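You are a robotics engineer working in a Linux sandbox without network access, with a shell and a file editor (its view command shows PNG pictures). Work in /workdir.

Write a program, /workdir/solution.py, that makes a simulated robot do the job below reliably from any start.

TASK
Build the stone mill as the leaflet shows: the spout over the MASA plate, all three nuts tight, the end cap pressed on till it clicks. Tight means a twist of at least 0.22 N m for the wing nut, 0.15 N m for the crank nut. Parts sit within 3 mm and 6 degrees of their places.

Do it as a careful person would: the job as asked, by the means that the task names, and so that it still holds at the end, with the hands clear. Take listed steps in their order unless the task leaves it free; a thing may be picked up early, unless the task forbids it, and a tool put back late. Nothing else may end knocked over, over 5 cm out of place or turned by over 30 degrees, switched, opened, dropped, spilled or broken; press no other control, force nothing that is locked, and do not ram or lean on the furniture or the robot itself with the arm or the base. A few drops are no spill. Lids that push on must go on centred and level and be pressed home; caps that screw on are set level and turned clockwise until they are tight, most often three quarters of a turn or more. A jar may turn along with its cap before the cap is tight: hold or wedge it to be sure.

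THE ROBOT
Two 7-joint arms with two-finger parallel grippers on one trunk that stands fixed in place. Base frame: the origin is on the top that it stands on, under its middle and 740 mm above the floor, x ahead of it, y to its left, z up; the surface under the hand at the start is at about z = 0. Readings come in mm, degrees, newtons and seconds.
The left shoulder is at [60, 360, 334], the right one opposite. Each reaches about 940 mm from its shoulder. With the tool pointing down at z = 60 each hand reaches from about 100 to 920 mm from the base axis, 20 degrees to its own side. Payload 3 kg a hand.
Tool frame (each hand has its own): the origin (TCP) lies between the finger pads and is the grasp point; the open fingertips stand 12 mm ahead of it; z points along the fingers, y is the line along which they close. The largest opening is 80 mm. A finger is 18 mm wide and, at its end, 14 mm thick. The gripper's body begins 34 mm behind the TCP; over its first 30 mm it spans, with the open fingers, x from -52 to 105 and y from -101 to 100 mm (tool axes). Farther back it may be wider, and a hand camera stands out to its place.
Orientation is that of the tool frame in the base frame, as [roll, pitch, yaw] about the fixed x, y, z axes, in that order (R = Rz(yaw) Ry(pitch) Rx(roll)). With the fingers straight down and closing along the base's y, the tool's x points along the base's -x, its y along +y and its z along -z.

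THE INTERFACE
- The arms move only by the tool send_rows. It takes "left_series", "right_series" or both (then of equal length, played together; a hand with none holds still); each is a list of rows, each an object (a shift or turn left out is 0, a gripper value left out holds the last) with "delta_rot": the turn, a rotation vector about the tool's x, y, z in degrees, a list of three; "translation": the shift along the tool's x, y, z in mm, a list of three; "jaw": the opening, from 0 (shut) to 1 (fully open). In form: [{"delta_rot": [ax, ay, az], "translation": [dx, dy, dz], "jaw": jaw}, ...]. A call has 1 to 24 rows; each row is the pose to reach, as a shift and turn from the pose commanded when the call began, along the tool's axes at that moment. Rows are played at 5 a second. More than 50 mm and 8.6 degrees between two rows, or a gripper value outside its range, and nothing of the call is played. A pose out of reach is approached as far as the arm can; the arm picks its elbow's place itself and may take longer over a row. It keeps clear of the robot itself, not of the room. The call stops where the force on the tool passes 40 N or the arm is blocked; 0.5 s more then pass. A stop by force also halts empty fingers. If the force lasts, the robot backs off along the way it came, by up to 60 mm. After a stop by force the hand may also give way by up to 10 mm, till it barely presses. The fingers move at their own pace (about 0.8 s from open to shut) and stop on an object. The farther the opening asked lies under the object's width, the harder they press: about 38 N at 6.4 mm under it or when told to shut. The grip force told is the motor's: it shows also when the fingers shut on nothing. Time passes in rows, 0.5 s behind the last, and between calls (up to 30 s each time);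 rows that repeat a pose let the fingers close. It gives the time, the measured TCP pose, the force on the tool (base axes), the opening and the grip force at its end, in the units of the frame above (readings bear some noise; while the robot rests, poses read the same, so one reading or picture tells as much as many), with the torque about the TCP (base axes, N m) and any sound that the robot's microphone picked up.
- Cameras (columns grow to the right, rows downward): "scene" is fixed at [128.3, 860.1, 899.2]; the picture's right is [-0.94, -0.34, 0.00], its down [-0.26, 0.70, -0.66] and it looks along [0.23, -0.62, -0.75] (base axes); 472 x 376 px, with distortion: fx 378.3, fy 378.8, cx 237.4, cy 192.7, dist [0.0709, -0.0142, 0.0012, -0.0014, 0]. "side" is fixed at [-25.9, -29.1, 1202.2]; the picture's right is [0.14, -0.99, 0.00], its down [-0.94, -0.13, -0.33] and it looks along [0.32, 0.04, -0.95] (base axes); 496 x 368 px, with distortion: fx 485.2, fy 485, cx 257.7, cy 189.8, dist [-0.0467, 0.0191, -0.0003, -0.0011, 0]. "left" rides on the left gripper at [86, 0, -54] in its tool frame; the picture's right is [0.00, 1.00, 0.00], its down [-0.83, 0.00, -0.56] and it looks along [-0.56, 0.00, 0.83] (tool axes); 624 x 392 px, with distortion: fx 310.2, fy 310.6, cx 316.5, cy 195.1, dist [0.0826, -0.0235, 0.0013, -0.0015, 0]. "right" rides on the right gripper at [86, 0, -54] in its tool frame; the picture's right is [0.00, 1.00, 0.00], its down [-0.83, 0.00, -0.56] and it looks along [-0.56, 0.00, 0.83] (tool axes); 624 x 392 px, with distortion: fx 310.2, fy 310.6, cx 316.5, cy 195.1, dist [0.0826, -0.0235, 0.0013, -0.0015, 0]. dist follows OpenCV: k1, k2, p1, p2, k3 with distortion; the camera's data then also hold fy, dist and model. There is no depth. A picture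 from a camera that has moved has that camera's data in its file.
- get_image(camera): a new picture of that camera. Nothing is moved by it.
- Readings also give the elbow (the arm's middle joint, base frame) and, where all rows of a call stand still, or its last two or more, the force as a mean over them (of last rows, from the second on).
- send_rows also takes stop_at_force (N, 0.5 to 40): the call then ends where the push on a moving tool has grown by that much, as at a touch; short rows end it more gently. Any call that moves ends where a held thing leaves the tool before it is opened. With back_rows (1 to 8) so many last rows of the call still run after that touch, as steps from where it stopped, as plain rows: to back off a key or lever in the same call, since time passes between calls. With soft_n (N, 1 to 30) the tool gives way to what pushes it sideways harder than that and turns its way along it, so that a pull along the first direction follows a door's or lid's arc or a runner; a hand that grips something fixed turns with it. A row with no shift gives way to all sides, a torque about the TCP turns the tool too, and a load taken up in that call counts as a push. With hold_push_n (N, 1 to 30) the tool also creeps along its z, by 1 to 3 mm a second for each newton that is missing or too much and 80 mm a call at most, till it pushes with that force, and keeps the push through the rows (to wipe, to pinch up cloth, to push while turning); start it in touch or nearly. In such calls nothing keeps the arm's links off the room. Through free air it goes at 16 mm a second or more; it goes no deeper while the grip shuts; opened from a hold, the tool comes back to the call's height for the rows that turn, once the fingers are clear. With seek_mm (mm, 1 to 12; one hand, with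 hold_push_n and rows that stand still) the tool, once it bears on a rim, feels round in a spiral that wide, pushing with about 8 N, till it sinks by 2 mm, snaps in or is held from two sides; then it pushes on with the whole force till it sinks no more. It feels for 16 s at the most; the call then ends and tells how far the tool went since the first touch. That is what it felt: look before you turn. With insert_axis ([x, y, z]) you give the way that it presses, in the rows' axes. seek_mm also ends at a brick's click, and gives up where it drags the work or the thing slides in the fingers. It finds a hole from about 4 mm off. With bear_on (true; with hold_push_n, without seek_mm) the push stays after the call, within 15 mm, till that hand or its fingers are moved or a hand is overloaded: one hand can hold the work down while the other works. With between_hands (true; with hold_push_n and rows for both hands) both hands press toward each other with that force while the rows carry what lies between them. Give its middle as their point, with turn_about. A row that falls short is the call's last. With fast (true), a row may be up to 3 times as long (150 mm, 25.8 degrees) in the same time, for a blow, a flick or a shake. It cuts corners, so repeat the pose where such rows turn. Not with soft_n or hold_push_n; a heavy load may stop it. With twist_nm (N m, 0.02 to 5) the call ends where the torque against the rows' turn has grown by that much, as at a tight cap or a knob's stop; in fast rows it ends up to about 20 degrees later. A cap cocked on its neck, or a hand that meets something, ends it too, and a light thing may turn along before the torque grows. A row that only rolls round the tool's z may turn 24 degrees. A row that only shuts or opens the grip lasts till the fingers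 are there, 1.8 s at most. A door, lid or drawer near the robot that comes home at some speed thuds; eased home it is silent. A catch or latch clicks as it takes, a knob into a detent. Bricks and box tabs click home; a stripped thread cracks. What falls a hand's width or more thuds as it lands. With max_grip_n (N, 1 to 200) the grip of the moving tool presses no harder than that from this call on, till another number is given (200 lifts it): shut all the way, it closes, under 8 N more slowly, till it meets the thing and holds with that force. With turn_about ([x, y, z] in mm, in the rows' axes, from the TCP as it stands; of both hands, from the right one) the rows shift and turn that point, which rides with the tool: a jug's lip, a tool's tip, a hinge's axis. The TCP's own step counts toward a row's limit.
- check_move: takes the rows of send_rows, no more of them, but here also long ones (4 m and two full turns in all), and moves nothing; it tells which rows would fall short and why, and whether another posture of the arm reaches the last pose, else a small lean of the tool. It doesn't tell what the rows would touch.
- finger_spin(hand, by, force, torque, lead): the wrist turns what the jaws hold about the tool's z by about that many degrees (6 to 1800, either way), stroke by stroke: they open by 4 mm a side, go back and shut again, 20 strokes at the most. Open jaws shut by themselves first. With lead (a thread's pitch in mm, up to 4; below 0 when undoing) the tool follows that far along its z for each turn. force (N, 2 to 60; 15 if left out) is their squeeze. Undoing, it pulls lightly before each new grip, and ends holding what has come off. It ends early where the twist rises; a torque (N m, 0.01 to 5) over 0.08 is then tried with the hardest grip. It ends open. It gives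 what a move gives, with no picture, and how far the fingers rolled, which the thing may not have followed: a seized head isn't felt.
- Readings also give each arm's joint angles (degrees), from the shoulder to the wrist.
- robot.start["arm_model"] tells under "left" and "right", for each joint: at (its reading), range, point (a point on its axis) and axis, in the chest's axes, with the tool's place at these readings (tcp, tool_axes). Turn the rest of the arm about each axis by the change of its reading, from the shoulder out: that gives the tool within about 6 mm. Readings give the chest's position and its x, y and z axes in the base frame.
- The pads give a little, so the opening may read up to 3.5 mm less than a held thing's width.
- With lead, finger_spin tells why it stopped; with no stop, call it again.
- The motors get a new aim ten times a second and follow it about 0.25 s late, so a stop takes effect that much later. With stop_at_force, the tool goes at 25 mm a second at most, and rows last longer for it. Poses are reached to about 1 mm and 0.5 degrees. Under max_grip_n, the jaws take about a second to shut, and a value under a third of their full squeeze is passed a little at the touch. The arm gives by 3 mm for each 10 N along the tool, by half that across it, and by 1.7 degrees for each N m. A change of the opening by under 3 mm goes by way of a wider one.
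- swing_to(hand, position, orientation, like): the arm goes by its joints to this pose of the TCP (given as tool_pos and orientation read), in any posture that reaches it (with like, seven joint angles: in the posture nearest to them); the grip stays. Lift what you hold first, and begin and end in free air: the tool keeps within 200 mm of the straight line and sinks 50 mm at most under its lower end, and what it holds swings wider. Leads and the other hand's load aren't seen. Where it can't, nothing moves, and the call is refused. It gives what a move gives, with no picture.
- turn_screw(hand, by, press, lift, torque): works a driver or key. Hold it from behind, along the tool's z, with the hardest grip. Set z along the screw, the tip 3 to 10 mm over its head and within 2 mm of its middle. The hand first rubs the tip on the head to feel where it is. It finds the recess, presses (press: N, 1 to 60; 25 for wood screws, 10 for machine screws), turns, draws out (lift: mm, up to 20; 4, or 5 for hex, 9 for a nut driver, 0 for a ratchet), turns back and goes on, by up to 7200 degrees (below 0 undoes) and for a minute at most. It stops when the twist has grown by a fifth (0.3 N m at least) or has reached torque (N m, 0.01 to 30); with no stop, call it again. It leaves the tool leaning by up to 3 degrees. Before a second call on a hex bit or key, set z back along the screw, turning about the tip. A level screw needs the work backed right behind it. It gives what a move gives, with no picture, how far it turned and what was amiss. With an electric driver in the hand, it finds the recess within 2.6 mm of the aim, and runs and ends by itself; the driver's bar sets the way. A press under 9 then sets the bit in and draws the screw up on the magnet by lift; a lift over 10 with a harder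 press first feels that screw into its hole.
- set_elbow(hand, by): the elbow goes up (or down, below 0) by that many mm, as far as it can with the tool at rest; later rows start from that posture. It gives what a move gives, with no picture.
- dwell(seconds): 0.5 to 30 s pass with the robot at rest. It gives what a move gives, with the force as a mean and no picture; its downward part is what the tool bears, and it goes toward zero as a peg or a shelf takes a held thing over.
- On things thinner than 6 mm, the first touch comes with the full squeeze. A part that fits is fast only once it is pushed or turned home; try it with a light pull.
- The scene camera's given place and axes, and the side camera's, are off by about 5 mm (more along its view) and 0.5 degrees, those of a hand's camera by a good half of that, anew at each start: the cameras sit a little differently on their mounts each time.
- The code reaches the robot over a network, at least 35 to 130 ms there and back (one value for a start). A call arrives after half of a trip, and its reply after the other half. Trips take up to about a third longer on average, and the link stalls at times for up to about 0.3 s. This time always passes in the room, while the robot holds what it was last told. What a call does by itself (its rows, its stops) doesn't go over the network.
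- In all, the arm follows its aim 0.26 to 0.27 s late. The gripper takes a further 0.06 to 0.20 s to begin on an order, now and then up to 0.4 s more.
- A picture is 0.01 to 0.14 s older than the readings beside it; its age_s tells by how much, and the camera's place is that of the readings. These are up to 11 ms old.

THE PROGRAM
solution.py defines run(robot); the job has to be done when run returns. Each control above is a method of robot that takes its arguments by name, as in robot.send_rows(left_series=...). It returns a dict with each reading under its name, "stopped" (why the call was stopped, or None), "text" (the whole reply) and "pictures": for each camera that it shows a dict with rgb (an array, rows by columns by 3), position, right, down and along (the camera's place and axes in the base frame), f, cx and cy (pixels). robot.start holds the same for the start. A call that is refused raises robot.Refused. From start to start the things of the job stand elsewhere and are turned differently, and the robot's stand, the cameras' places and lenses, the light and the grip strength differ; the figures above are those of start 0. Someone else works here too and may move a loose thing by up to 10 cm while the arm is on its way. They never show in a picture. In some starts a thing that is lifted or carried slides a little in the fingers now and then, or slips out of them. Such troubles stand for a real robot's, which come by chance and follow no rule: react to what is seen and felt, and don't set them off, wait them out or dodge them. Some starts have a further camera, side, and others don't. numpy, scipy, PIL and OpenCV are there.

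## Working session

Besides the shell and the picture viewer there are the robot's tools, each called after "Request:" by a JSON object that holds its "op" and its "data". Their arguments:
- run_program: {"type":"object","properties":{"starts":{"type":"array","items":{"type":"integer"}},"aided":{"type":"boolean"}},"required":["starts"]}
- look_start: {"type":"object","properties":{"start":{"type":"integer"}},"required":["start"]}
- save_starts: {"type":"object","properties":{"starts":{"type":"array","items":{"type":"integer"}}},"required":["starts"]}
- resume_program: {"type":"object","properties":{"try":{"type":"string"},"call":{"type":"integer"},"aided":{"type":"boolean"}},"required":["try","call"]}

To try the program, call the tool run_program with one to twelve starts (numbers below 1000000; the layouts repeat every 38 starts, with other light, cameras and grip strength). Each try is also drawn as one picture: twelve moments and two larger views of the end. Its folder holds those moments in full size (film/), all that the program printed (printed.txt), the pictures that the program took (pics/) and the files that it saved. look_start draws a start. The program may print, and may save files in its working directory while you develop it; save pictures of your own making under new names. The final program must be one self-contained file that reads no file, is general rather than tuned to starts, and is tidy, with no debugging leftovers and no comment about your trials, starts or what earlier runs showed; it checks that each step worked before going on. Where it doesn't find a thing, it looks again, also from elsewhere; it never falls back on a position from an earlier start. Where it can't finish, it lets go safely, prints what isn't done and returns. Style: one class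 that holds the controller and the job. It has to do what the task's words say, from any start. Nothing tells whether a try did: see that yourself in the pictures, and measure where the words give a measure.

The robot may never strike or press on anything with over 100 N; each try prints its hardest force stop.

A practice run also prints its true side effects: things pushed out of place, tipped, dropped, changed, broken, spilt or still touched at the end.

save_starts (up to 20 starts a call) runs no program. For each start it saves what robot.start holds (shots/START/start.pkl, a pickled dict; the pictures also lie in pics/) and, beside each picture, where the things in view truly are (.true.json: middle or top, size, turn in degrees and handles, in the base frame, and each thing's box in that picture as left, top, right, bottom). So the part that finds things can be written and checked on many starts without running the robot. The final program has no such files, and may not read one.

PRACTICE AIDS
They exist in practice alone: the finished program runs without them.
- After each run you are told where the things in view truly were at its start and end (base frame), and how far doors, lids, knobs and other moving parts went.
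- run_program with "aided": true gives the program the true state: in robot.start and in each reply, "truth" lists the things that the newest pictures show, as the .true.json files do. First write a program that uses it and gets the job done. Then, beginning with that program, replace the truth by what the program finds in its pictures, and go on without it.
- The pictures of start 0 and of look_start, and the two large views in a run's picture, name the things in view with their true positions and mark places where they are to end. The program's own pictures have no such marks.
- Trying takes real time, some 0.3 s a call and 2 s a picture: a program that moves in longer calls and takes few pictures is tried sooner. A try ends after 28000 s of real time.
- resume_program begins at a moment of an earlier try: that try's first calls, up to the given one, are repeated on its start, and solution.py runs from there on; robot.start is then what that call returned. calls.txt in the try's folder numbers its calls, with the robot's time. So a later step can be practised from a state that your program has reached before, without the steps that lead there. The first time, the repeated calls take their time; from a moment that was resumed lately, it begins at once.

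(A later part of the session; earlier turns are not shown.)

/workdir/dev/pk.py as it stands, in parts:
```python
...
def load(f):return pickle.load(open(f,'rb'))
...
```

Request:
{"op": "run_program", "data": {"starts": [94,96,98,99,101,102,103,104,105,106,107,109]}}

```text
start 94: the program ran to its end; ended at 1507 s after 817 calls; force stops 0; side effects: none; picture: runs/042_start94/film.png
truly, at the start (base frame, mm): masa trough middle [331.0, 376.0, 12.0], turned 88.0 degrees; bed stone middle [596.0, 294.0, 15.0], turned 93.0 degrees; mill spindle middle [270.0, 25.0, 6.0], turned 91.0 degrees; runner stone middle [500.0, -309.0, 22.0], turned -83.0 degrees; feed worm middle [349.0, -209.0, 25.0], turned -58.0 degrees; corn hopper middle [352.0, -331.0, 27.0], turned -93.0 degrees; mill bridge middle [652.0, -416.0, 6.0], turned 68.0 degrees; bearing bush middle [93.0, -8.0, 11.0], turned 47.0 degrees; mill crank middle [204.0, -139.0, 37.0], turned 98.0 degrees; crank grip middle [470.0, 191.0, 28.0], turned -84.0 degrees; wing nut middle [105.0, 177.0, 11.0], turned -107.0 degrees; wing nut middle [190.0, -34.0, 11.0], turned 96.0 degrees; crank nut middle [252.0, -264.0, 8.0], turned -155.0 degrees; end cap middle [231.0, 56.0, 8.0], turned -8.0 degrees; stone mill leaflet middle [622.0, -19.0, 133.0], turned -89.0 degrees; narrow divider middle [415.0, -526.0, 48.0], turned 0.0 degrees
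truly, at the end (base frame, mm): masa trough middle [370.0, -19.0, 30.0], turned -90.0 degrees; bed stone middle [386.0, -19.0, 37.0], turned 0.0 degrees; mill spindle middle [385.0, -19.0, 99.0], turned -1.0 degrees; runner stone middle [385.0, -20.0, 74.0], turned 94.0 degrees; feed worm middle [385.0, -20.0, 91.0], turned -89.0 degrees; corn hopper middle [384.0, -20.0, 107.0], turned -54.0 degrees; mill bridge middle [385.0, -20.0, 146.0], turned -90.0 degrees; bearing bush middle [385.0, -19.0, 151.0], turned 55.0 degrees; mill crank middle [385.0, 19.0, 200.0], turned 90.0 degrees; crank grip middle [384.0, 56.0, 199.0], turned -105.0 degrees; wing nut middle [385.0, -132.0, 162.0], turned 67.0 degrees; wing nut middle [385.0, 92.0, 162.0], turned 139.0 degrees; crank nut middle [385.0, -18.0, 190.0], turned 158.0 degrees; end cap middle [385.0, 57.0, 236.0], turned -24.0 degrees
Setback: the bed stone slipped out of the fingers.
Setback: the runner stone would not go down.
Setback: the first wing nut has stuck on its thread.
The mill is built.

start 96: the program ran to its end; ended at 1355 s after 696 calls; force stops 1, the hardest at 40 N; side effects: none; picture: runs/042_start96/film.png
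truly, at the start (base frame, mm): masa trough middle [276.0, 457.0, 12.0], turned -81.0 degrees; bed stone middle [631.0, 548.0, 15.0], turned -96.0 degrees; mill spindle middle [213.0, 73.0, 6.0], turned 60.0 degrees; runner stone middle [610.0, -152.0, 22.0], turned -174.0 degrees; feed worm middle [501.0, -58.0, 25.0], turned -98.0 degrees; corn hopper middle [215.0, -276.0, 27.0], turned -57.0 degrees; mill bridge middle [558.0, -281.0, 6.0], turned -2.0 degrees; bearing bush middle [291.0, -146.0, 11.0], turned 172.0 degrees; mill crank middle [334.0, -84.0, 37.0], turned 175.0 degrees; crank grip middle [536.0, 468.0, 28.0], turned 108.0 degrees; wing nut middle [480.0, 335.0, 11.0], turned 178.0 degrees; wing nut middle [499.0, 399.0, 11.0], turned -125.0 degrees; crank nut middle [501.0, -159.0, 8.0], turned -14.0 degrees; end cap middle [449.0, 297.0, 8.0], turned -70.0 degrees; stone mill leaflet middle [643.0, 167.0, 133.0], turned -92.0 degrees; narrow divider middle [415.0, -376.0, 48.0], turned 0.0 degrees
truly, at the end (base frame, mm): masa trough middle [371.0, 130.0, 30.0], turned -90.0 degrees; bed stone middle [386.0, 130.0, 37.0], turned 90.0 degrees; mill spindle middle [385.0, 130.0, 99.0], turned -178.0 degrees; runner stone middle [385.0, 130.0, 74.0], turned -82.0 degrees; feed worm middle [385.0, 130.0, 91.0], turned 6.0 degrees; corn hopper middle [385.0, 129.0, 107.0], turned -120.0 degrees; mill bridge middle [384.0, 130.0, 146.0], turned -90.0 degrees; bearing bush middle [384.0, 130.0, 151.0], turned -179.0 degrees; mill crank middle [386.0, 92.0, 200.0], turned -88.0 degrees; crank grip middle [387.0, 54.0, 200.0], turned 48.0 degrees; wing nut middle [385.0, 242.0, 162.0], turned 81.0 degrees; wing nut middle [385.0, 18.0, 162.0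], turned -113.0 degrees; crank nut middle [384.0, 129.0, 190.0], turned -71.0 degrees; end cap middle [387.0, 54.0, 236.0], turned -142.0 degrees
Setback: the bridge is not where it was.
The mill is built.

start 98: the program ran to its end; ended at 1442 s after 779 calls; force stops 0; side effects: none; picture: runs/042_start98/film.png
truly, at the start (base frame, mm): masa trough middle [211.0, 319.0, 12.0], turned 176.0 degrees; bed stone middle [509.0, 294.0, 15.0], turned -106.0 degrees; mill spindle middle [212.0, -19.0, 6.0], turned 86.0 degrees; runner stone middle [376.0, -240.0, 22.0], turned 8.0 degrees; feed worm middle [445.0, 27.0, 25.0], turned -157.0 degrees; corn hopper middle [328.0, -406.0, 27.0], turned 52.0 degrees; mill bridge middle [551.0, -434.0, 6.0], turned -81.0 degrees; bearing bush middle [99.0, -81.0, 11.0], turned -109.0 degrees; mill crank middle [142.0, -192.0, 37.0], turned -64.0 degrees; crank grip middle [432.0, 166.0, 28.0], turned -85.0 degrees; wing nut middle [102.0, 88.0, 11.0], turned 14.0 degrees; wing nut middle [181.0, 104.0, 11.0], turned 6.0 degrees; crank nut middle [275.0, -232.0, 8.0], turned 139.0 degrees; end cap middle [162.0, 27.0, 8.0], turned -160.0 degrees; stone mill leaflet middle [578.0, -3.0, 133.0], turned -90.0 degrees; narrow divider middle [365.0, -526.0, 48.0], turned 0.0 degrees
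truly, at the end (base frame, mm): masa trough middle [320.0, -19.0, 30.0], turned -90.0 degrees; bed stone middle [335.0, -20.0, 37.0], turned 0.0 degrees; mill spindle middle [335.0, -20.0, 99.0], turned 3.0 degrees; runner stone middle [335.0, -20.0, 74.0], turned 6.0 degrees; feed worm middle [335.0, -20.0, 91.0], turned 93.0 degrees; corn hopper middle [335.0, -20.0, 107.0], turned 78.0 degrees; mill bridge middle [335.0, -20.0, 146.0], turned -90.0 degrees; bearing bush middle [336.0, -19.0, 151.0], turned -7.0 degrees; mill crank middle [339.0, -56.0, 201.0], turned -86.0 degrees; crank grip middle [341.0, -93.0, 200.0], turned -170.0 degrees; wing nut middle [335.0, 92.0, 162.0], turned -113.0 degrees; wing nut middle [335.0, -132.0, 162.0], turned -8.0 degrees; crank nut middle [336.0, -19.0, 190.0], turned 75.0 degrees; end cap middle [342.0, -94.0, 237.0], turned 174.0 degrees
Setback: the spindle is not where it was.
Setback: the trough has slid too far in the fingers.
The mill is built.

start 99: the program ran to its end; ended at 1286 s after 720 calls; force stops 0; side effects: none; picture: runs/042_start99/film.png
truly, at the start (base frame, mm): masa trough middle [207.0, 540.0, 12.0], turned -66.0 degrees; bed stone middle [568.0, 628.0, 15.0], turned -70.0 degrees; mill spindle middle [259.0, 240.0, 6.0], turned 87.0 degrees; runner stone middle [450.0, -47.0, 22.0], turned -98.0 degrees; feed worm middle [204.0, 135.0, 25.0], turned 26.0 degrees; corn hopper middle [426.0, -196.0, 27.0], turned 96.0 degrees; mill bridge middle [593.0, -240.0, 6.0], turned -73.0 degrees; bearing bush middle [91.0, 0.0, 11.0], turned -53.0 degrees; mill crank middle [242.0, -137.0, 37.0], turned -178.0 degrees; crank grip middle [397.0, 526.0, 28.0], turned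 10.0 degrees; wing nut middle [502.0, 189.0, 11.0], turned 84.0 degrees; wing nut middle [422.0, 388.0, 11.0], turned -157.0 degrees; crank nut middle [212.0, 254.0, 8.0], turned -54.0 degrees; end cap middle [448.0, 516.0, 8.0], turned -168.0 degrees; stone mill leaflet middle [633.0, 173.0, 133.0], turned -90.0 degrees
truly, at the end (base frame, mm): masa trough middle [370.0, 180.0, 30.0], turned -90.0 degrees; bed stone middle [385.0, 181.0, 37.0], turned -90.0 degrees; mill spindle middle [386.0, 179.0, 99.0], turned -169.0 degrees; runner stone middle [385.0, 180.0, 74.0], turned 14.0 degrees; feed worm middle [385.0, 180.0, 91.0], turned 101.0 degrees; corn hopper middle [385.0, 180.0, 107.0], turned 50.0 degrees; mill bridge middle [385.0, 180.0, 146.0], turned -90.0 degrees; bearing bush middle [386.0, 179.0, 151.0], turned -62.0 degrees; mill crank middle [395.0, 142.0, 200.0], turned -76.0 degrees; crank grip middle [404.0, 106.0, 199.0], turned -45.0 degrees; wing nut middle [385.0, 68.0, 162.0], turned -143.0 degrees; wing nut middle [385.0, 292.0, 162.0], turned 110.0 degrees; crank nut middle [386.0, 178.0, 190.0], turned -51.0 degrees; end cap middle [404.0, 105.0, 236.0], turned 131.0 degrees
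truly, parts that move: pink mailer right inner wall turns from 90 (shut) to 0 (open) degrees: -0 at the start, -0 to -0 on the way, -0 at the end
The mill is built.

start 101: the program ran to its end; ended at 1222 s after 663 calls; force stops 0; side effects: none; picture: runs/042_start101/film.png
truly, at the start (base frame, mm): masa trough middle [301.0, 337.0, 12.0], turned -96.0 degrees; bed stone middle [577.0, 333.0, 15.0], turned -21.0 degrees; mill spindle middle [211.0, 33.0, 6.0], turned 92.0 degrees; runner stone middle [447.0, -293.0, 22.0], turned -110.0 degrees; feed worm middle [206.0, -374.0, 25.0], turned 75.0 degrees; corn hopper middle [288.0, -222.0, 27.0], turned -105.0 degrees; mill bridge middle [597.0, -353.0, 6.0], turned 98.0 degrees; bearing bush middle [152.0, 74.0, 11.0], turned -81.0 degrees; mill crank middle [144.0, -254.0, 37.0], turned -70.0 degrees; crank grip middle [426.0, 214.0, 28.0], turned -75.0 degrees; wing nut middle [157.0, 159.0, 11.0], turned -122.0 degrees; wing nut middle [491.0, 464.0, 11.0], turned 131.0 degrees; crank nut middle [168.0, -148.0, 8.0], turned -169.0 degrees; end cap middle [303.0, 219.0, 8.0], turned -101.0 degrees; stone mill leaflet middle [589.0, 16.0, 133.0], turned -89.0 degrees; narrow divider middle [365.0, -476.0, 48.0], turned 0.0 degrees
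truly, at the end (base frame, mm): masa trough middle [321.0, 30.0, 30.0], turned -90.0 degrees; bed stone middle [336.0, 29.0, 37.0], turned 0.0 degrees; mill spindle middle [335.0, 29.0, 99.0], turned 5.0 degrees; runner stone middle [335.0, 30.0, 74.0], turned -81.0 degrees; feed worm middle [335.0, 29.0, 91.0], turned 96.0 degrees; corn hopper middle [335.0, 30.0, 107.0], turned -74.0 degrees; mill bridge middle [335.0, 29.0, 146.0], turned 90.0 degrees; bearing bush middle [335.0, 29.0, 151.0], turned -101.0 degrees; mill crank middle [340.0, -9.0, 200.0], turned -82.0 degrees; crank grip middle [345.0, -46.0, 199.0], turned -115.0 degrees; wing nut middle [335.0, 142.0, 162.0], turned -130.0 degrees; wing nut middle [335.0, -82.0, 162.0], turned 67.0 degrees; crank nut middle [335.0, 28.0, 190.0], turned 164.0 degrees; end cap middle [345.0, -47.0, 236.0], turned -109.0 degrees
The mill is built.

start 102: the program ran to its end; ended at 1474 s after 762 calls; force stops 0; side effects: none; picture: runs/042_start102/film.png
truly, at the start (base frame, mm): masa trough middle [138.0, 654.0, 12.0], turned -66.0 degrees; bed stone middle [517.0, 694.0, 15.0], turned -63.0 degrees; mill spindle middle [257.0, 397.0, 6.0], turned 87.0 degrees; runner stone middle [509.0, 105.0, 22.0], turned -88.0 degrees; feed worm middle [679.0, 126.0, 25.0], turned 120.0 degrees; corn hopper middle [216.0, 123.0, 27.0], turned -44.0 degrees; mill bridge middle [532.0, -63.0, 6.0], turned 0.0 degrees; bearing bush middle [638.0, 72.0, 11.0], turned -158.0 degrees; mill crank middle [282.0, -51.0, 37.0], turned 153.0 degrees; crank grip middle [574.0, 855.0, 28.0], turned 25.0 degrees; wing nut middle [175.0, 480.0, 11.0], turned -61.0 degrees; wing nut middle [485.0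, 866.0, 11.0], turned -163.0 degrees; crank nut middle [175.0, 270.0, 8.0], turned -173.0 degrees; end cap middle [413.0, 598.0, 8.0], turned -20.0 degrees; stone mill leaflet middle [639.0, 380.0, 133.0], turned -90.0 degrees; narrow divider middle [415.0, -126.0, 48.0], turned 0.0 degrees
truly, at the end (base frame, mm): masa trough middle [370.0, 381.0, 30.0], turned -91.0 degrees; bed stone middle [386.0, 379.0, 37.0], turned -90.0 degrees; mill spindle middle [385.0, 379.0, 99.0], turned -178.0 degrees; runner stone middle [385.0, 380.0, 74.0], turned 6.0 degrees; feed worm middle [385.0, 380.0, 91.0], turned -176.0 degrees; corn hopper middle [385.0, 380.0, 107.0], turned 11.0 degrees; mill bridge middle [384.0, 380.0, 146.0], turned 90.0 degrees; bearing bush middle [385.0, 379.0, 151.0], turned 143.0 degrees; mill crank middle [385.0, 341.0, 200.0], turned -90.0 degrees; crank grip middle [386.0, 304.0, 199.0], turned -43.0 degrees; wing nut middle [385.0, 268.0, 162.0], turned -143.0 degrees; wing nut middle [385.0, 492.0, 162.0], turned -102.0 degrees; crank nut middle [385.0, 379.0, 190.0], turned -96.0 degrees; end cap middle [385.0, 304.0, 236.0], turned -66.0 degrees
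truly, parts that move: pink mailer right lid wing turns from 90 (shut) to 0 (open) degrees: 0 at the start, 0 to 0 on the way, 0 at the end
Setback: the trough slipped out of the fingers.
Setback: the first wing nut has stuck on its thread.
The mill is built.

start 103: the program ran to its end; ended at 1276 s after 696 calls; force stops 0; side effects: none; picture: runs/042_start103/film.png
truly, at the start (base frame, mm): masa trough middle [162.0, 664.0, 12.0], turned 123.0 degrees; bed stone middle [524.0, 776.0, 15.0], turned -157.0 degrees; mill spindle middle [226.0, 421.0, 6.0], turned 83.0 degrees; runner stone middle [554.0, 100.0, 22.0], turned -84.0 degrees; feed worm middle [94.0, 164.0, 25.0], turned -78.0 degrees; corn hopper middle [403.0, 151.0, 27.0], turned -93.0 degrees; mill bridge middle [458.0, -39.0, 6.0], turned 4.0 degrees; bearing bush middle [230.0, 93.0, 11.0], turned 107.0 degrees; mill crank middle [202.0, 229.0, 37.0], turned 65.0 degrees; crank grip middle [427.0, 667.0, 28.0], turned -102.0 degrees; wing nut middle [409.0, 598.0, 11.0], turned 156.0 degrees; wing nut middle [339.0, 597.0, 11.0], turned 172.0 degrees; crank nut middle [297.0, 192.0, 8.0], turned 127.0 degrees; end cap middle [472.0, 552.0, 8.0], turned -18.0 degrees; stone mill leaflet middle [617.0, 439.0, 133.0], turned -88.0 degrees; narrow divider middle [415.0, -126.0, 48.0], turned 0.0 degrees
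truly, at the end (base frame, mm): masa trough middle [370.0, 380.0, 30.0], turned -91.0 degrees; bed stone middle [386.0, 380.0, 37.0], turned 180.0 degrees; mill spindle middle [386.0, 380.0, 99.0], turned -176.0 degrees; runner stone middle [386.0, 380.0, 74.0], turned 6.0 degrees; feed worm middle [386.0, 380.0, 91.0], turned 4.0 degrees; corn hopper middle [385.0, 380.0, 107.0], turned -69.0 degrees; mill bridge middle [386.0, 380.0, 146.0], turned 90.0 degrees; bearing bush middle [386.0, 380.0, 151.0], turned -63.0 degrees; mill crank middle [389.0, 342.0, 200.0], turned -85.0 degrees; crank grip middle [392.0, 304.0, 199.0], turned -144.0 degrees; wing nut middle [385.0, 492.0, 162.0], turned 96.0 degrees; wing nut middle [385.0, 268.0, 162.0], turned -159.0 degrees; crank nut middle [386.0, 379.0, 190.0], turned -18.0 degrees; end cap middle [393.0, 304.0, 236.0], turned -43.0 degrees
truly, parts that move: pink mailer right inner wall turns from 90 (shut) to 0 (open) degrees: -0 at the start, -0 to -0 on the way, -0 at the end
The mill is built.

start 104: the program ran to its end; ended at 1634 s after 871 calls; force stops 0; side effects: none; picture: runs/042_start104/film.png
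truly, at the start (base frame, mm): masa trough middle [363.0, 493.0, 12.0], turned -4.0 degrees; bed stone middle [584.0, 510.0, 15.0], turned -20.0 degrees; mill spindle middle [262.0, 149.0, 6.0], turned 91.0 degrees; runner stone middle [520.0, -103.0, 22.0], turned -84.0 degrees; feed worm middle [168.0, 100.0, 25.0], turned 137.0 degrees; corn hopper middle [153.0, -135.0, 27.0], turned 34.0 degrees; mill bridge middle [482.0, -250.0, 6.0], turned -172.0 degrees; bearing bush middle [186.0, 165.0, 11.0], turned 116.0 degrees; mill crank middle [154.0, 256.0, 37.0], turned -106.0 degrees; crank grip middle [308.0, 341.0, 28.0], turned -55.0 degrees; wing nut middle [219.0, 332.0, 11.0], turned 169.0 degrees; wing nut middle [432.0, 645.0, 11.0], turned 88.0 degrees; crank nut middle [488.0, 6.0, 8.0], turned -37.0 degrees; end cap middle [188.0, 390.0, 8.0], turned -60.0 degrees; stone mill leaflet middle [635.0, 208.0, 133.0], turned -91.0 degrees
truly, at the end (base frame, mm): masa trough middle [370.0, 180.0, 30.0], turned -89.0 degrees; bed stone middle [386.0, 180.0, 37.0], turned -180.0 degrees; mill spindle middle [385.0, 180.0, 99.0], turned -177.0 degrees; runner stone middle [385.0, 180.0, 74.0], turned 7.0 degrees; feed worm middle [385.0, 180.0, 91.0], turned -87.0 degrees; corn hopper middle [385.0, 180.0, 107.0], turned 59.0 degrees; mill bridge middle [385.0, 181.0, 146.0], turned 90.0 degrees; bearing bush middle [385.0, 180.0, 151.0], turned -57.0 degrees; mill crank middle [388.0, 142.0, 200.0], turned -85.0 degrees; crank grip middle [391.0, 104.0, 199.0], turned 18.0 degrees; wing nut middle [385.0, 292.0, 162.0], turned 65.0 degrees; wing nut middle [385.0, 68.0, 162.0], turned -53.0 degrees; crank nut middle [385.0, 179.0, 190.0], turned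 164.0 degrees; end cap middle [391.0, 104.0, 236.0], turned -130.0 degrees
Setback: the bed stone slipped out of the fingers.
Setback: the bed stone slipped out of the fingers.
Setback: the feed worm slipped out of the fingers.
Setback: the bush is not where it was.
The mill is built.

start 105: the program ran to its end; ended at 559 s after 303 calls; force stops 0; side effects: none; picture: runs/042_start105/film.png
truly, at the start (base frame, mm): masa trough middle [274.0, 365.0, 12.0], turned 138.0 degrees; bed stone middle [571.0, 278.0, 15.0], turned -80.0 degrees; mill spindle middle [219.0, -56.0, 6.0], turned 90.0 degrees; runner stone middle [529.0, -301.0, 22.0], turned -89.0 degrees; feed worm middle [197.0, -211.0, 25.0], turned 53.0 degrees; corn hopper middle [321.0, -253.0, 27.0], turned -69.0 degrees; mill bridge middle [572.0, -443.0, 6.0], turned 17.0 degrees; bearing bush middle [471.0, -209.0, 11.0], turned -111.0 degrees; mill crank middle [212.0, 126.0, 37.0], turned -68.0 degrees; crank grip middle [692.0, 295.0, 28.0], turned 104.0 degrees; wing nut middle [488.0, 129.0, 11.0], turned -158.0 degrees; wing nut middle [139.0, 146.0, 11.0], turned 133.0 degrees; crank nut middle [132.0, -222.0, 8.0], turned -28.0 degrees; end cap middle [282.0, 70.0, 8.0], turned 35.0 degrees; stone mill leaflet middle [638.0, -13.0, 133.0], turned -90.0 degrees; narrow divider middle [415.0, -526.0, 48.0], turned 0.0 degrees
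truly, at the end (base frame, mm): masa trough middle [370.0, -21.0, 30.0], turned -90.0 degrees; bed stone middle [384.0, -19.0, 37.0], turned -90.0 degrees; mill spindle middle [385.0, -20.0, 99.0], turned 9.0 degrees; runner stone middle [385.0, -20.0, 74.0], turned 5.0 degrees; feed worm middle [268.0, -175.0, 25.0], turned 55.0 degrees; corn hopper middle [321.0, -253.0, 27.0], turned -69.0 degrees; mill bridge middle [410.0, -370.0, 6.0], turned 0.0 degrees; bearing bush middle [471.0, -209.0, 11.0], turned -111.0 degrees; mill crank middle [212.0, 126.0, 37.0], turned -68.0 degrees; crank grip middle [692.0, 295.0, 28.0], turned 104.0 degrees; wing nut middle [488.0, 129.0, 11.0], turned -158.0 degrees; wing nut middle [139.0, 146.0, 11.0], turned 133.0 degrees; crank nut middle [132.0, -222.0, 8.0], turned -28.0 degrees; end cap middle [282.0, 70.0, 8.0], turned 35.0 degrees
truly, parts that move: pink mailer right lid wing turns from 90 (shut) to 0 (open) degrees: 0 at the start, 0 to 0 on the way, 0 at the end
Setback: the feed worm is not where it was.
Setback: no hand can take hold of the feed worm.
Setback: no hand can take hold of the feed worm.
Setback: no hand can take hold of the feed worm.
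Setback: no hand can take hold of the feed worm.
Giving up: no hand can take hold of the feed worm.
Not done: feed worm, hopper, bridge, bush, first wing nut, second wing nut, crank, crank nut, grip, end cap

start 106: the program ran to its end; ended at 1208 s after 660 calls; force stops 0; side effects: none; picture: runs/042_start106/film.png
truly, at the start (base frame, mm): masa trough middle [307.0, 466.0, 12.0], turned -105.0 degrees; bed stone middle [539.0, 380.0, 15.0], turned -91.0 degrees; mill spindle middle [244.0, 13.0, 6.0], turned 90.0 degrees; runner stone middle [552.0, -203.0, 22.0], turned 178.0 degrees; feed worm middle [193.0, -274.0, 25.0], turned -111.0 degrees; corn hopper middle [392.0, -169.0, 27.0], turned -60.0 degrees; mill bridge middle [519.0, -303.0, 6.0], turned 0.0 degrees; bearing bush middle [281.0, -191.0, 11.0], turned 79.0 degrees; mill crank middle [129.0, -218.0, 37.0], turned 90.0 degrees; crank grip middle [561.0, 501.0, 28.0], turned -131.0 degrees; wing nut middle [170.0, 84.0, 11.0], turned 48.0 degrees; wing nut middle [496.0, -55.0, 11.0], turned 3.0 degrees; crank nut middle [553.0, -388.0, 8.0], turned -40.0 degrees; end cap middle [347.0, 277.0, 8.0], turned 53.0 degrees; stone mill leaflet middle [646.0, 85.0, 133.0], turned -91.0 degrees; narrow divider middle [415.0, -426.0, 48.0], turned 0.0 degrees
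truly, at the end (base frame, mm): masa trough middle [371.0, 79.0, 30.0], turned -89.0 degrees; bed stone middle [384.0, 80.0, 37.0], turned 180.0 degrees; mill spindle middle [385.0, 80.0, 99.0], turned -175.0 degrees; runner stone middle [385.0, 80.0, 74.0], turned -82.0 degrees; feed worm middle [385.0, 80.0, 91.0], turned -84.0 degrees; corn hopper middle [385.0, 80.0, 107.0], turned -48.0 degrees; mill bridge middle [385.0, 80.0, 146.0], turned 90.0 degrees; bearing bush middle [386.0, 80.0, 151.0], turned 111.0 degrees; mill crank middle [389.0, 42.0, 200.0], turned -85.0 degrees; crank grip middle [392.0, 5.0, 200.0], turned 80.0 degrees; wing nut middle [385.0, -32.0, 162.0], turned -100.0 degrees; wing nut middle [385.0, 192.0, 162.0], turned 169.0 degrees; crank nut middle [386.0, 79.0, 190.0], turned 75.0 degrees; end cap middle [392.0, 5.0, 236.0], turned 28.0 degrees
The mill is built.

start 107: the program ran to its end; ended at 1521 s after 788 calls; force stops 0; side effects: none; picture: runs/042_start107/film.png
truly, at the start (base frame, mm): masa trough middle [330.0, 623.0, 12.0], turned -64.0 degrees; bed stone middle [445.0, 827.0, 15.0], turned 141.0 degrees; mill spindle middle [258.0, 363.0, 6.0], turned 92.0 degrees; runner stone middle [498.0, 107.0, 22.0], turned -90.0 degrees; feed worm middle [170.0, 325.0, 25.0], turned -99.0 degrees; corn hopper middle [250.0, 156.0, 27.0], turned -138.0 degrees; mill bridge middle [565.0, 5.0, 6.0], turned 0.0 degrees; bearing bush middle [435.0, 199.0, 11.0], turned -110.0 degrees; mill crank middle [90.0, 81.0, 37.0], turned 141.0 degrees; crank grip middle [577.0, 796.0, 28.0], turned 154.0 degrees; wing nut middle [89.0, 601.0, 11.0], turned 89.0 degrees; wing nut middle [503.0, 240.0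, 11.0], turned -25.0 degrees; crank nut middle [543.0, -56.0, 8.0], turned -141.0 degrees; end cap middle [691.0, 640.0, 8.0], turned -162.0 degrees; steamer lid middle [575.0, -320.0, 26.0], turned -90.0 degrees
truly, at the end (base frame, mm): masa trough middle [370.0, 381.0, 30.0], turned -90.0 degrees; bed stone middle [386.0, 379.0, 37.0], turned 180.0 degrees; mill spindle middle [385.0, 379.0, 99.0], turned -178.0 degrees; runner stone middle [385.0, 380.0, 74.0], turned 4.0 degrees; feed worm middle [385.0, 380.0, 91.0], turned 1.0 degrees; corn hopper middle [386.0, 380.0, 107.0], turned -99.0 degrees; mill bridge middle [385.0, 380.0, 146.0], turned 90.0 degrees; bearing bush middle [385.0, 379.0, 151.0], turned 119.0 degrees; mill crank middle [386.0, 341.0, 200.0], turned -88.0 degrees; crank grip middle [388.0, 303.0, 199.0], turned 93.0 degrees; wing nut middle [385.0, 268.0, 162.0], turned 66.0 degrees; wing nut middle [385.0, 492.0, 162.0], turned -176.0 degrees; crank nut middle [385.0, 378.0, 190.0], turned 160.0 degrees; end cap middle [388.0, 303.0, 236.0], turned 134.0 degrees
Setback: the left arm fell short of its aim.
Setback: the right arm fell short of its aim.
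Setback: the right arm fell short of its aim.
Setback: the left arm fell short of its aim.
The mill is built.

start 109: the program ran to its end; ended at 1454 s after 756 calls; force stops 0; side effects: none; picture: runs/042_start109/film.png
truly, at the start (base frame, mm): masa trough middle [359.0, 375.0, 12.0], turned -84.0 degrees; bed stone middle [597.0, 396.0, 15.0], turned -32.0 degrees; mill spindle middle [272.0, 82.0, 6.0], turned 89.0 degrees; runner stone middle [476.0, -214.0, 22.0], turned -79.0 degrees; feed worm middle [250.0, -49.0, 25.0], turned 168.0 degrees; corn hopper middle [239.0, -256.0, 27.0], turned -24.0 degrees; mill bridge middle [605.0, -294.0, 6.0], turned -78.0 degrees; bearing bush middle [350.0, -236.0, 11.0], turned 20.0 degrees; mill crank middle [100.0, 122.0, 37.0], turned 168.0 degrees; crank grip middle [376.0, 528.0, 28.0], turned 175.0 degrees; wing nut middle [203.0, 104.0, 11.0], turned -115.0 degrees; wing nut middle [452.0, 548.0, 11.0], turned 2.0 degrees; crank nut middle [488.0, -328.0, 8.0], turned -94.0 degrees; end cap middle [171.0, 396.0, 8.0], turned 149.0 degrees; stone mill leaflet middle [630.0, 90.0, 133.0], turned -94.0 degrees; narrow divider middle [415.0, -426.0, 48.0], turned 0.0 degrees
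truly, at the end (base frame, mm): masa trough middle [371.0, 79.0, 30.0], turned -89.0 degrees; bed stone middle [385.0, 79.0, 37.0], turned 180.0 degrees; mill spindle middle [385.0, 80.0, 99.0], turned -176.0 degrees; runner stone middle [385.0, 80.0, 74.0], turned -82.0 degrees; feed worm middle [385.0, 80.0, 91.0], turned -173.0 degrees; corn hopper middle [385.0, 80.0, 107.0], turned -66.0 degrees; mill bridge middle [385.0, 81.0, 146.0], turned -90.0 degrees; bearing bush middle [385.0, 80.0, 151.0], turned 18.0 degrees; mill crank middle [387.0, 42.0, 200.0], turned -87.0 degrees; crank grip middle [389.0, 5.0, 200.0], turned 103.0 degrees; wing nut middle [385.0, -32.0, 162.0], turned -132.0 degrees; wing nut middle [385.0, 192.0, 162.0], turned -174.0 degrees; crank nut middle [385.0, 79.0, 190.0], turned -21.0 degrees; end cap middle [389.0, 4.0, 236.0], turned 115.0 degrees
truly, parts that move: pink mailer right lid wing turns from 90 (shut) to 0 (open) degrees: 0 at the start, 0 to 0 on the way, 0 at the end; pink mailer right inner wall turns from 90 (shut) to 0 (open) degrees: -0 at the start, -0 to -0 on the way, -0 at the end
Setback: the bed stone slipped out of the fingers.
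Setback: the spindle would not go down.
The mill is built.
```

```bash
cd /workdir; cmp solution.py dev/clean_042.py && echo same; ls runs/042_start105 runs/042_start105/film; ls runs/042_start105/pics | tail -20; head -3 runs/042_start94/calls.txt; grep -v "swing_to$\|get_image$\|send_rows$" runs/042_start96/calls.txt | head -20
```

```text
same
runs/042_start105:
calls.txt
film
film.png
pics
printed.txt
solution.py

runs/042_start105/film:
00_0s.png
01_26s.png
02_61s.png
03_86s.png
04_112s.png
05_164s.png
06_196s.png
07_247s.png
08_309s.png
09_385s.png
10_451s.png
11_559s.png
305_right.json
305_right.png
308_right.json
308_right.png
311_right.json
311_right.png
314_right.json
314_right.png
316_right.json
316_right.png
324_right.json
324_right.png
326_right.json
326_right.png
329_right.json
329_right.png
333_right.json
333_right.png
337_right.json
337_right.png
1 2.9 s swing_to
2 4.8 s swing_to
3 4.8 s get_image
```

View /workdir/runs/042_start105/film.png

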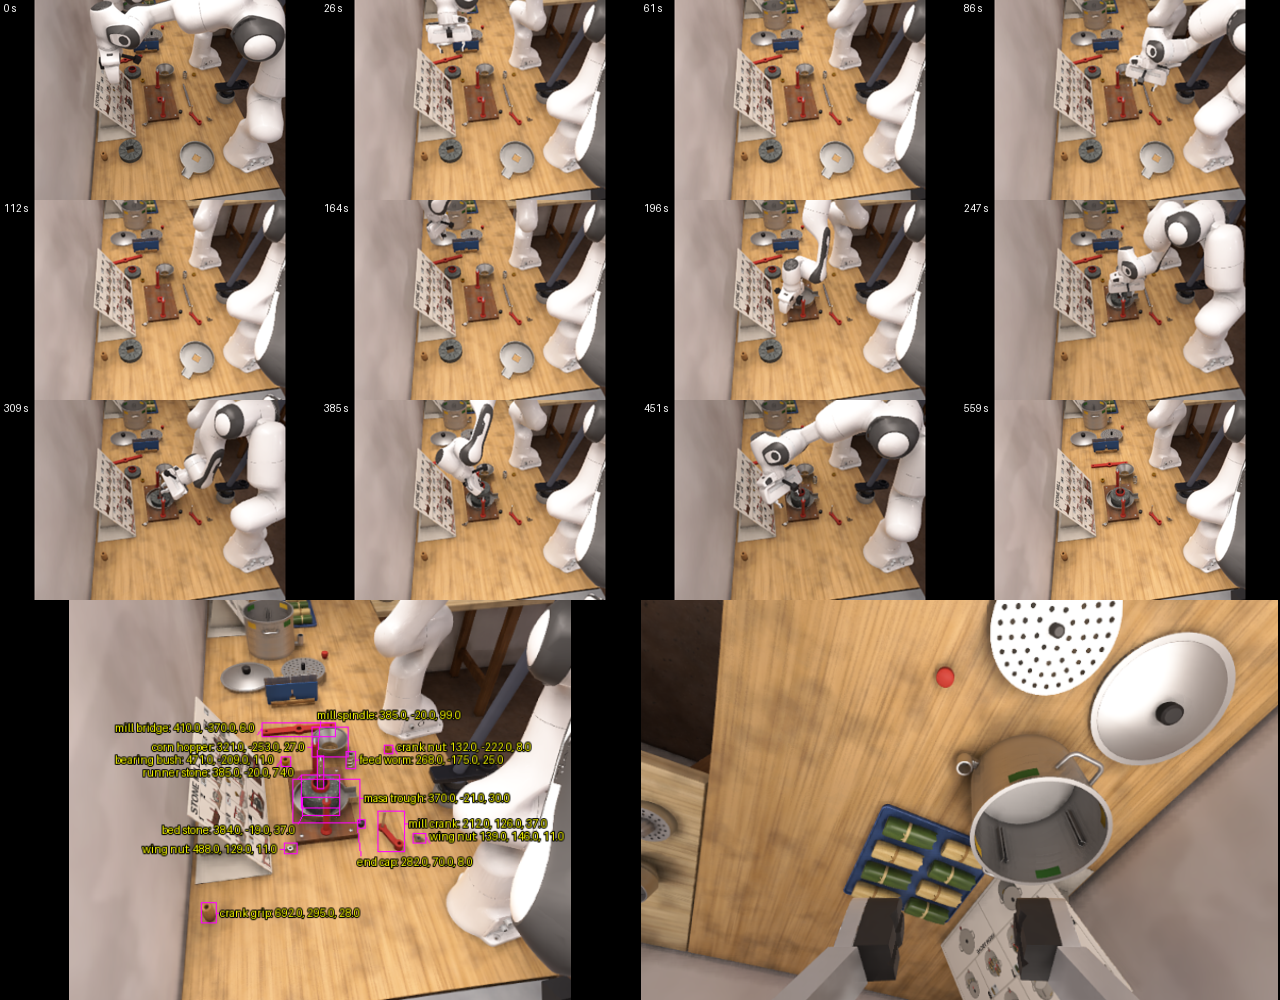

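```bash
cd /workdir; export OMP_NUM_THREADS=1; tail -22 runs/042_start105/calls.txt; python3 - <<'EOF'
import cv2,glob,numpy as np
fs=sorted(glob.glob('runs/042_start105/pics/*.png'))[-6:]
ims=[]
for f in fs:
    im=cv2.imread(f)[::-1,::-1].copy();cv2.putText(im,f.split('/')[-1],(5,15),0,.5,(255,0,0),1);ims.append(im)
cv2.imwrite('v/a.png',np.vstack([np.hstack(ims[k:k+2]) for k in (0,2,4)]))
ims=[]
for s in (94,96,98,99,101,102,103,104,106,107,109):
    im=cv2.imread(sorted(glob.glob(f'runs/042_start{s}/film/*.png'))[-1]);h,w=im.shape[:2]
    im=cv2.resize(im,(400,int(400*h/w)),interpolation=cv2.INTER_CUBIC);cv2.putText(im,str(s),(5,20),0,.7,(255,0,0),2);ims.append(im)
ims.append(0*ims[0])
cv2.imwrite('v/b.png',np.vstack([np.hstack(ims[k:k+4]) for k in (0,4,8)]))
EOF
```

```text
282 512.5 s swing_to
283 513.5 s swing_to
284 514.5 s swing_to
285 514.6 s get_image
286 517.8 s send_rows
287 517.9 s get_image
288 519.4 s send_rows
289 520.5 s send_rows
290 520.5 s get_image
291 522.5 s send_rows
292 524.7 s swing_to
293 525.7 s swing_to
294 525.8 s get_image
295 529.7 s send_rows
296 530.7 s send_rows
297 533.0 s send_rows
298 533.1 s get_image
299 535.4 s send_rows
300 554.2 s swing_to
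301 556.0 s swing_to
302 558.0 s swing_to
303 559.3 s swing_to
```

View /workdir/v/a.png

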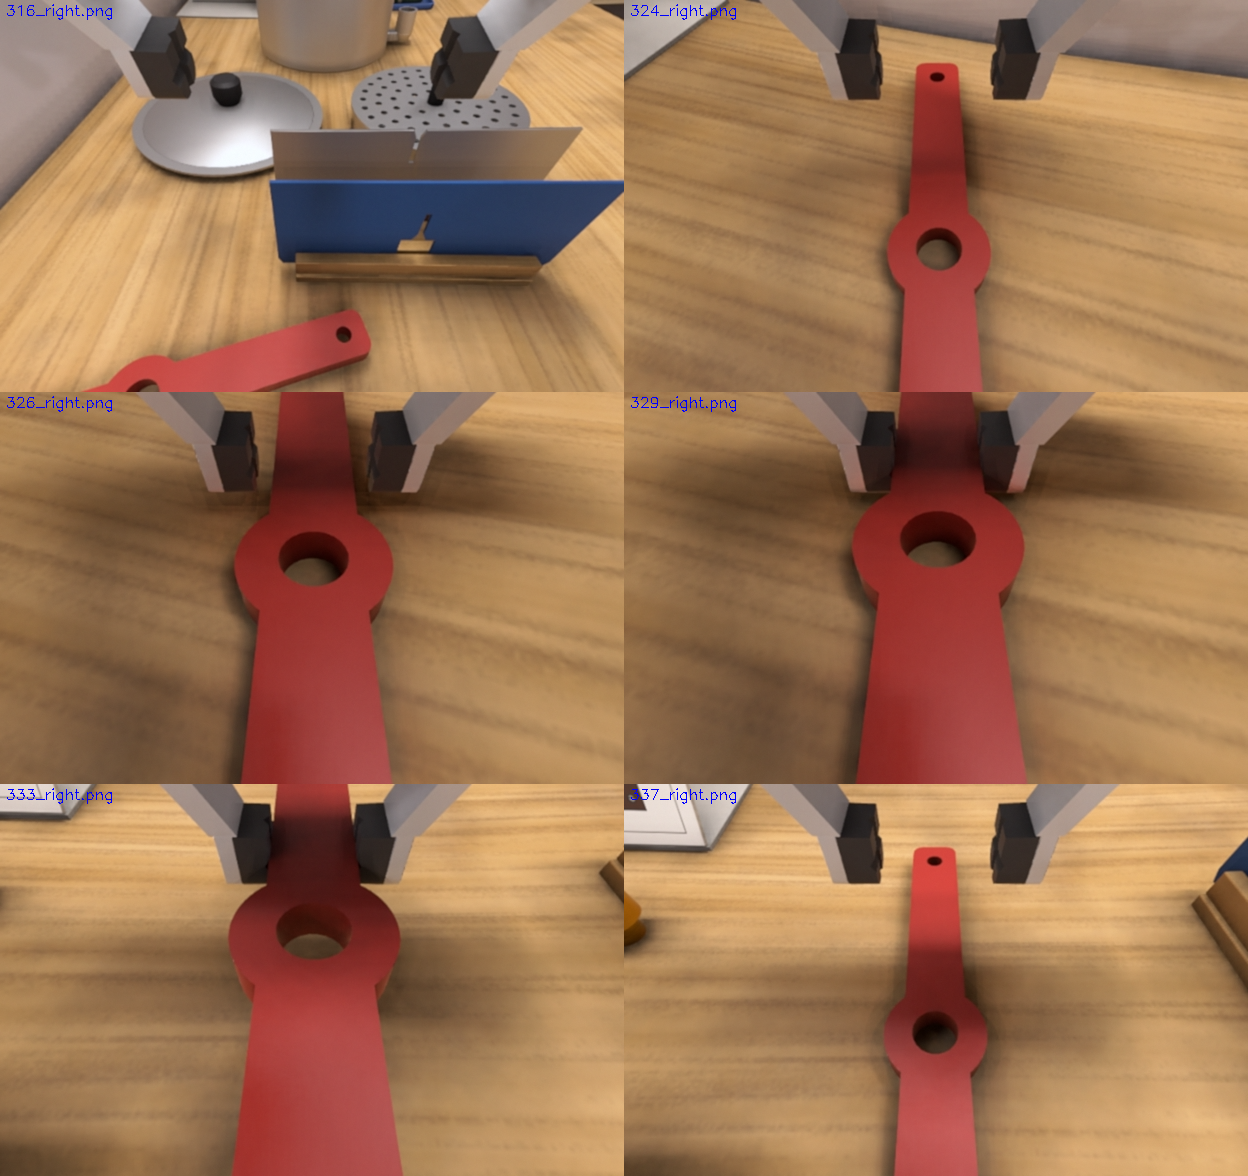

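View /workdir/v/b.png

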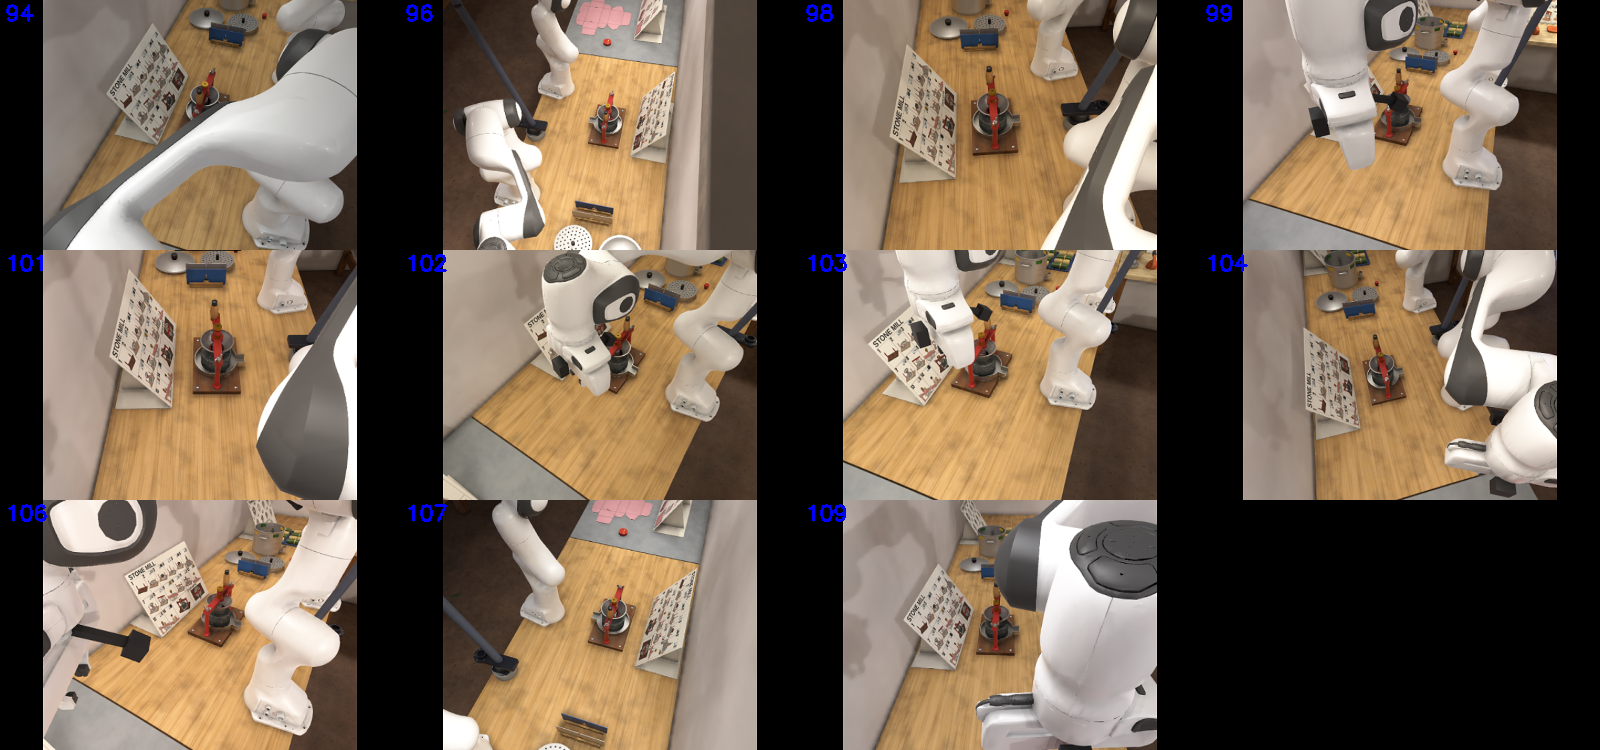

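```bash
cd /workdir; export OMP_NUM_THREADS=1; python3 - <<'EOF'
import cv2,glob,numpy as np,json
fs=sorted(glob.glob('runs/042_start105/pics/*.png'))[-17:-5]
ims=[]
for f in fs:
    im=cv2.resize(cv2.imread(f)[::-1,::-1].copy(),None,fx=.8,fy=.8,interpolation=cv2.INTER_AREA);cv2.putText(im,f.split('/')[-1],(5,15),0,.5,(255,0,0),1);ims.append(im)
    j=json.load(open(f[:-3]+'json'));p=np.array(j['position']);a=np.array(j['along']) if 'along' in j else None
    print(f[-14:],p.round(),None if a is None else (p-a*(p[2]-20)/a[2]).round())
print(j)
cv2.imwrite('v/a.png',np.vstack([np.hstack(ims[k:k+3]) for k in (0,3,6,9)]))
EOF
grep get_image runs/042_start105/calls.txt | tail -18
```

```text
s/280_left.png [214. -19. 331.] [214. -19.  20.]
s/283_left.png [515. -20. 331.] [514. -19.  20.]
s/286_left.png [214. 210. 332.] [213. 210.  20.]
s/290_left.png [514. 210. 331.] [514. 210.  20.]
s/293_left.png [214. 440. 430.] [214. 441.  20.]
s/296_left.png [515. 440. 331.] [515. 439.  20.]
/301_right.png [ 214. -248.  330.] [ 216. -247.   20.]
/305_right.png [ 515. -248.  330.] [ 515. -248.   20.]
/308_right.png [ 214. -478.  330.] [ 214. -478.   20.]
/311_right.png [ 515. -478.  330.] [ 515. -477.   20.]
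/314_right.png [ 485. -481.  219.] [ 485. -587.   20.]
/316_right.png [ 485. -406.  203.] [ 485. -582.   20.]
{'position': [484.9, -405.9, 202.6], 'right': [1.0, 0.0022, 0.0007], 'down': [0.0011, -0.7189, 0.6951], 'along': [0.0021, -0.6951, -0.7189], 'f': 310.2, 'cx': 316.5, 'cy': 195.1, 'fy': 310.6, 'dist': [0.0826, -0.0235, 0.0013, -0.0015, 0], 'model': 'radial', 'age_s': 0.032}
240 432.2 s get_image
244 438.0 s get_image
247 443.2 s get_image
250 447.9 s get_image
253 452.2 s get_image
256 458.6 s get_image
259 463.5 s get_image
264 473.1 s get_image
267 478.3 s get_image
270 484.3 s get_image
273 490.4 s get_image
276 494.9 s get_image
278 496.8 s get_image
285 514.6 s get_image
287 517.9 s get_image
290 520.5 s get_image
294 525.8 s get_image
298 533.1 s get_image
```

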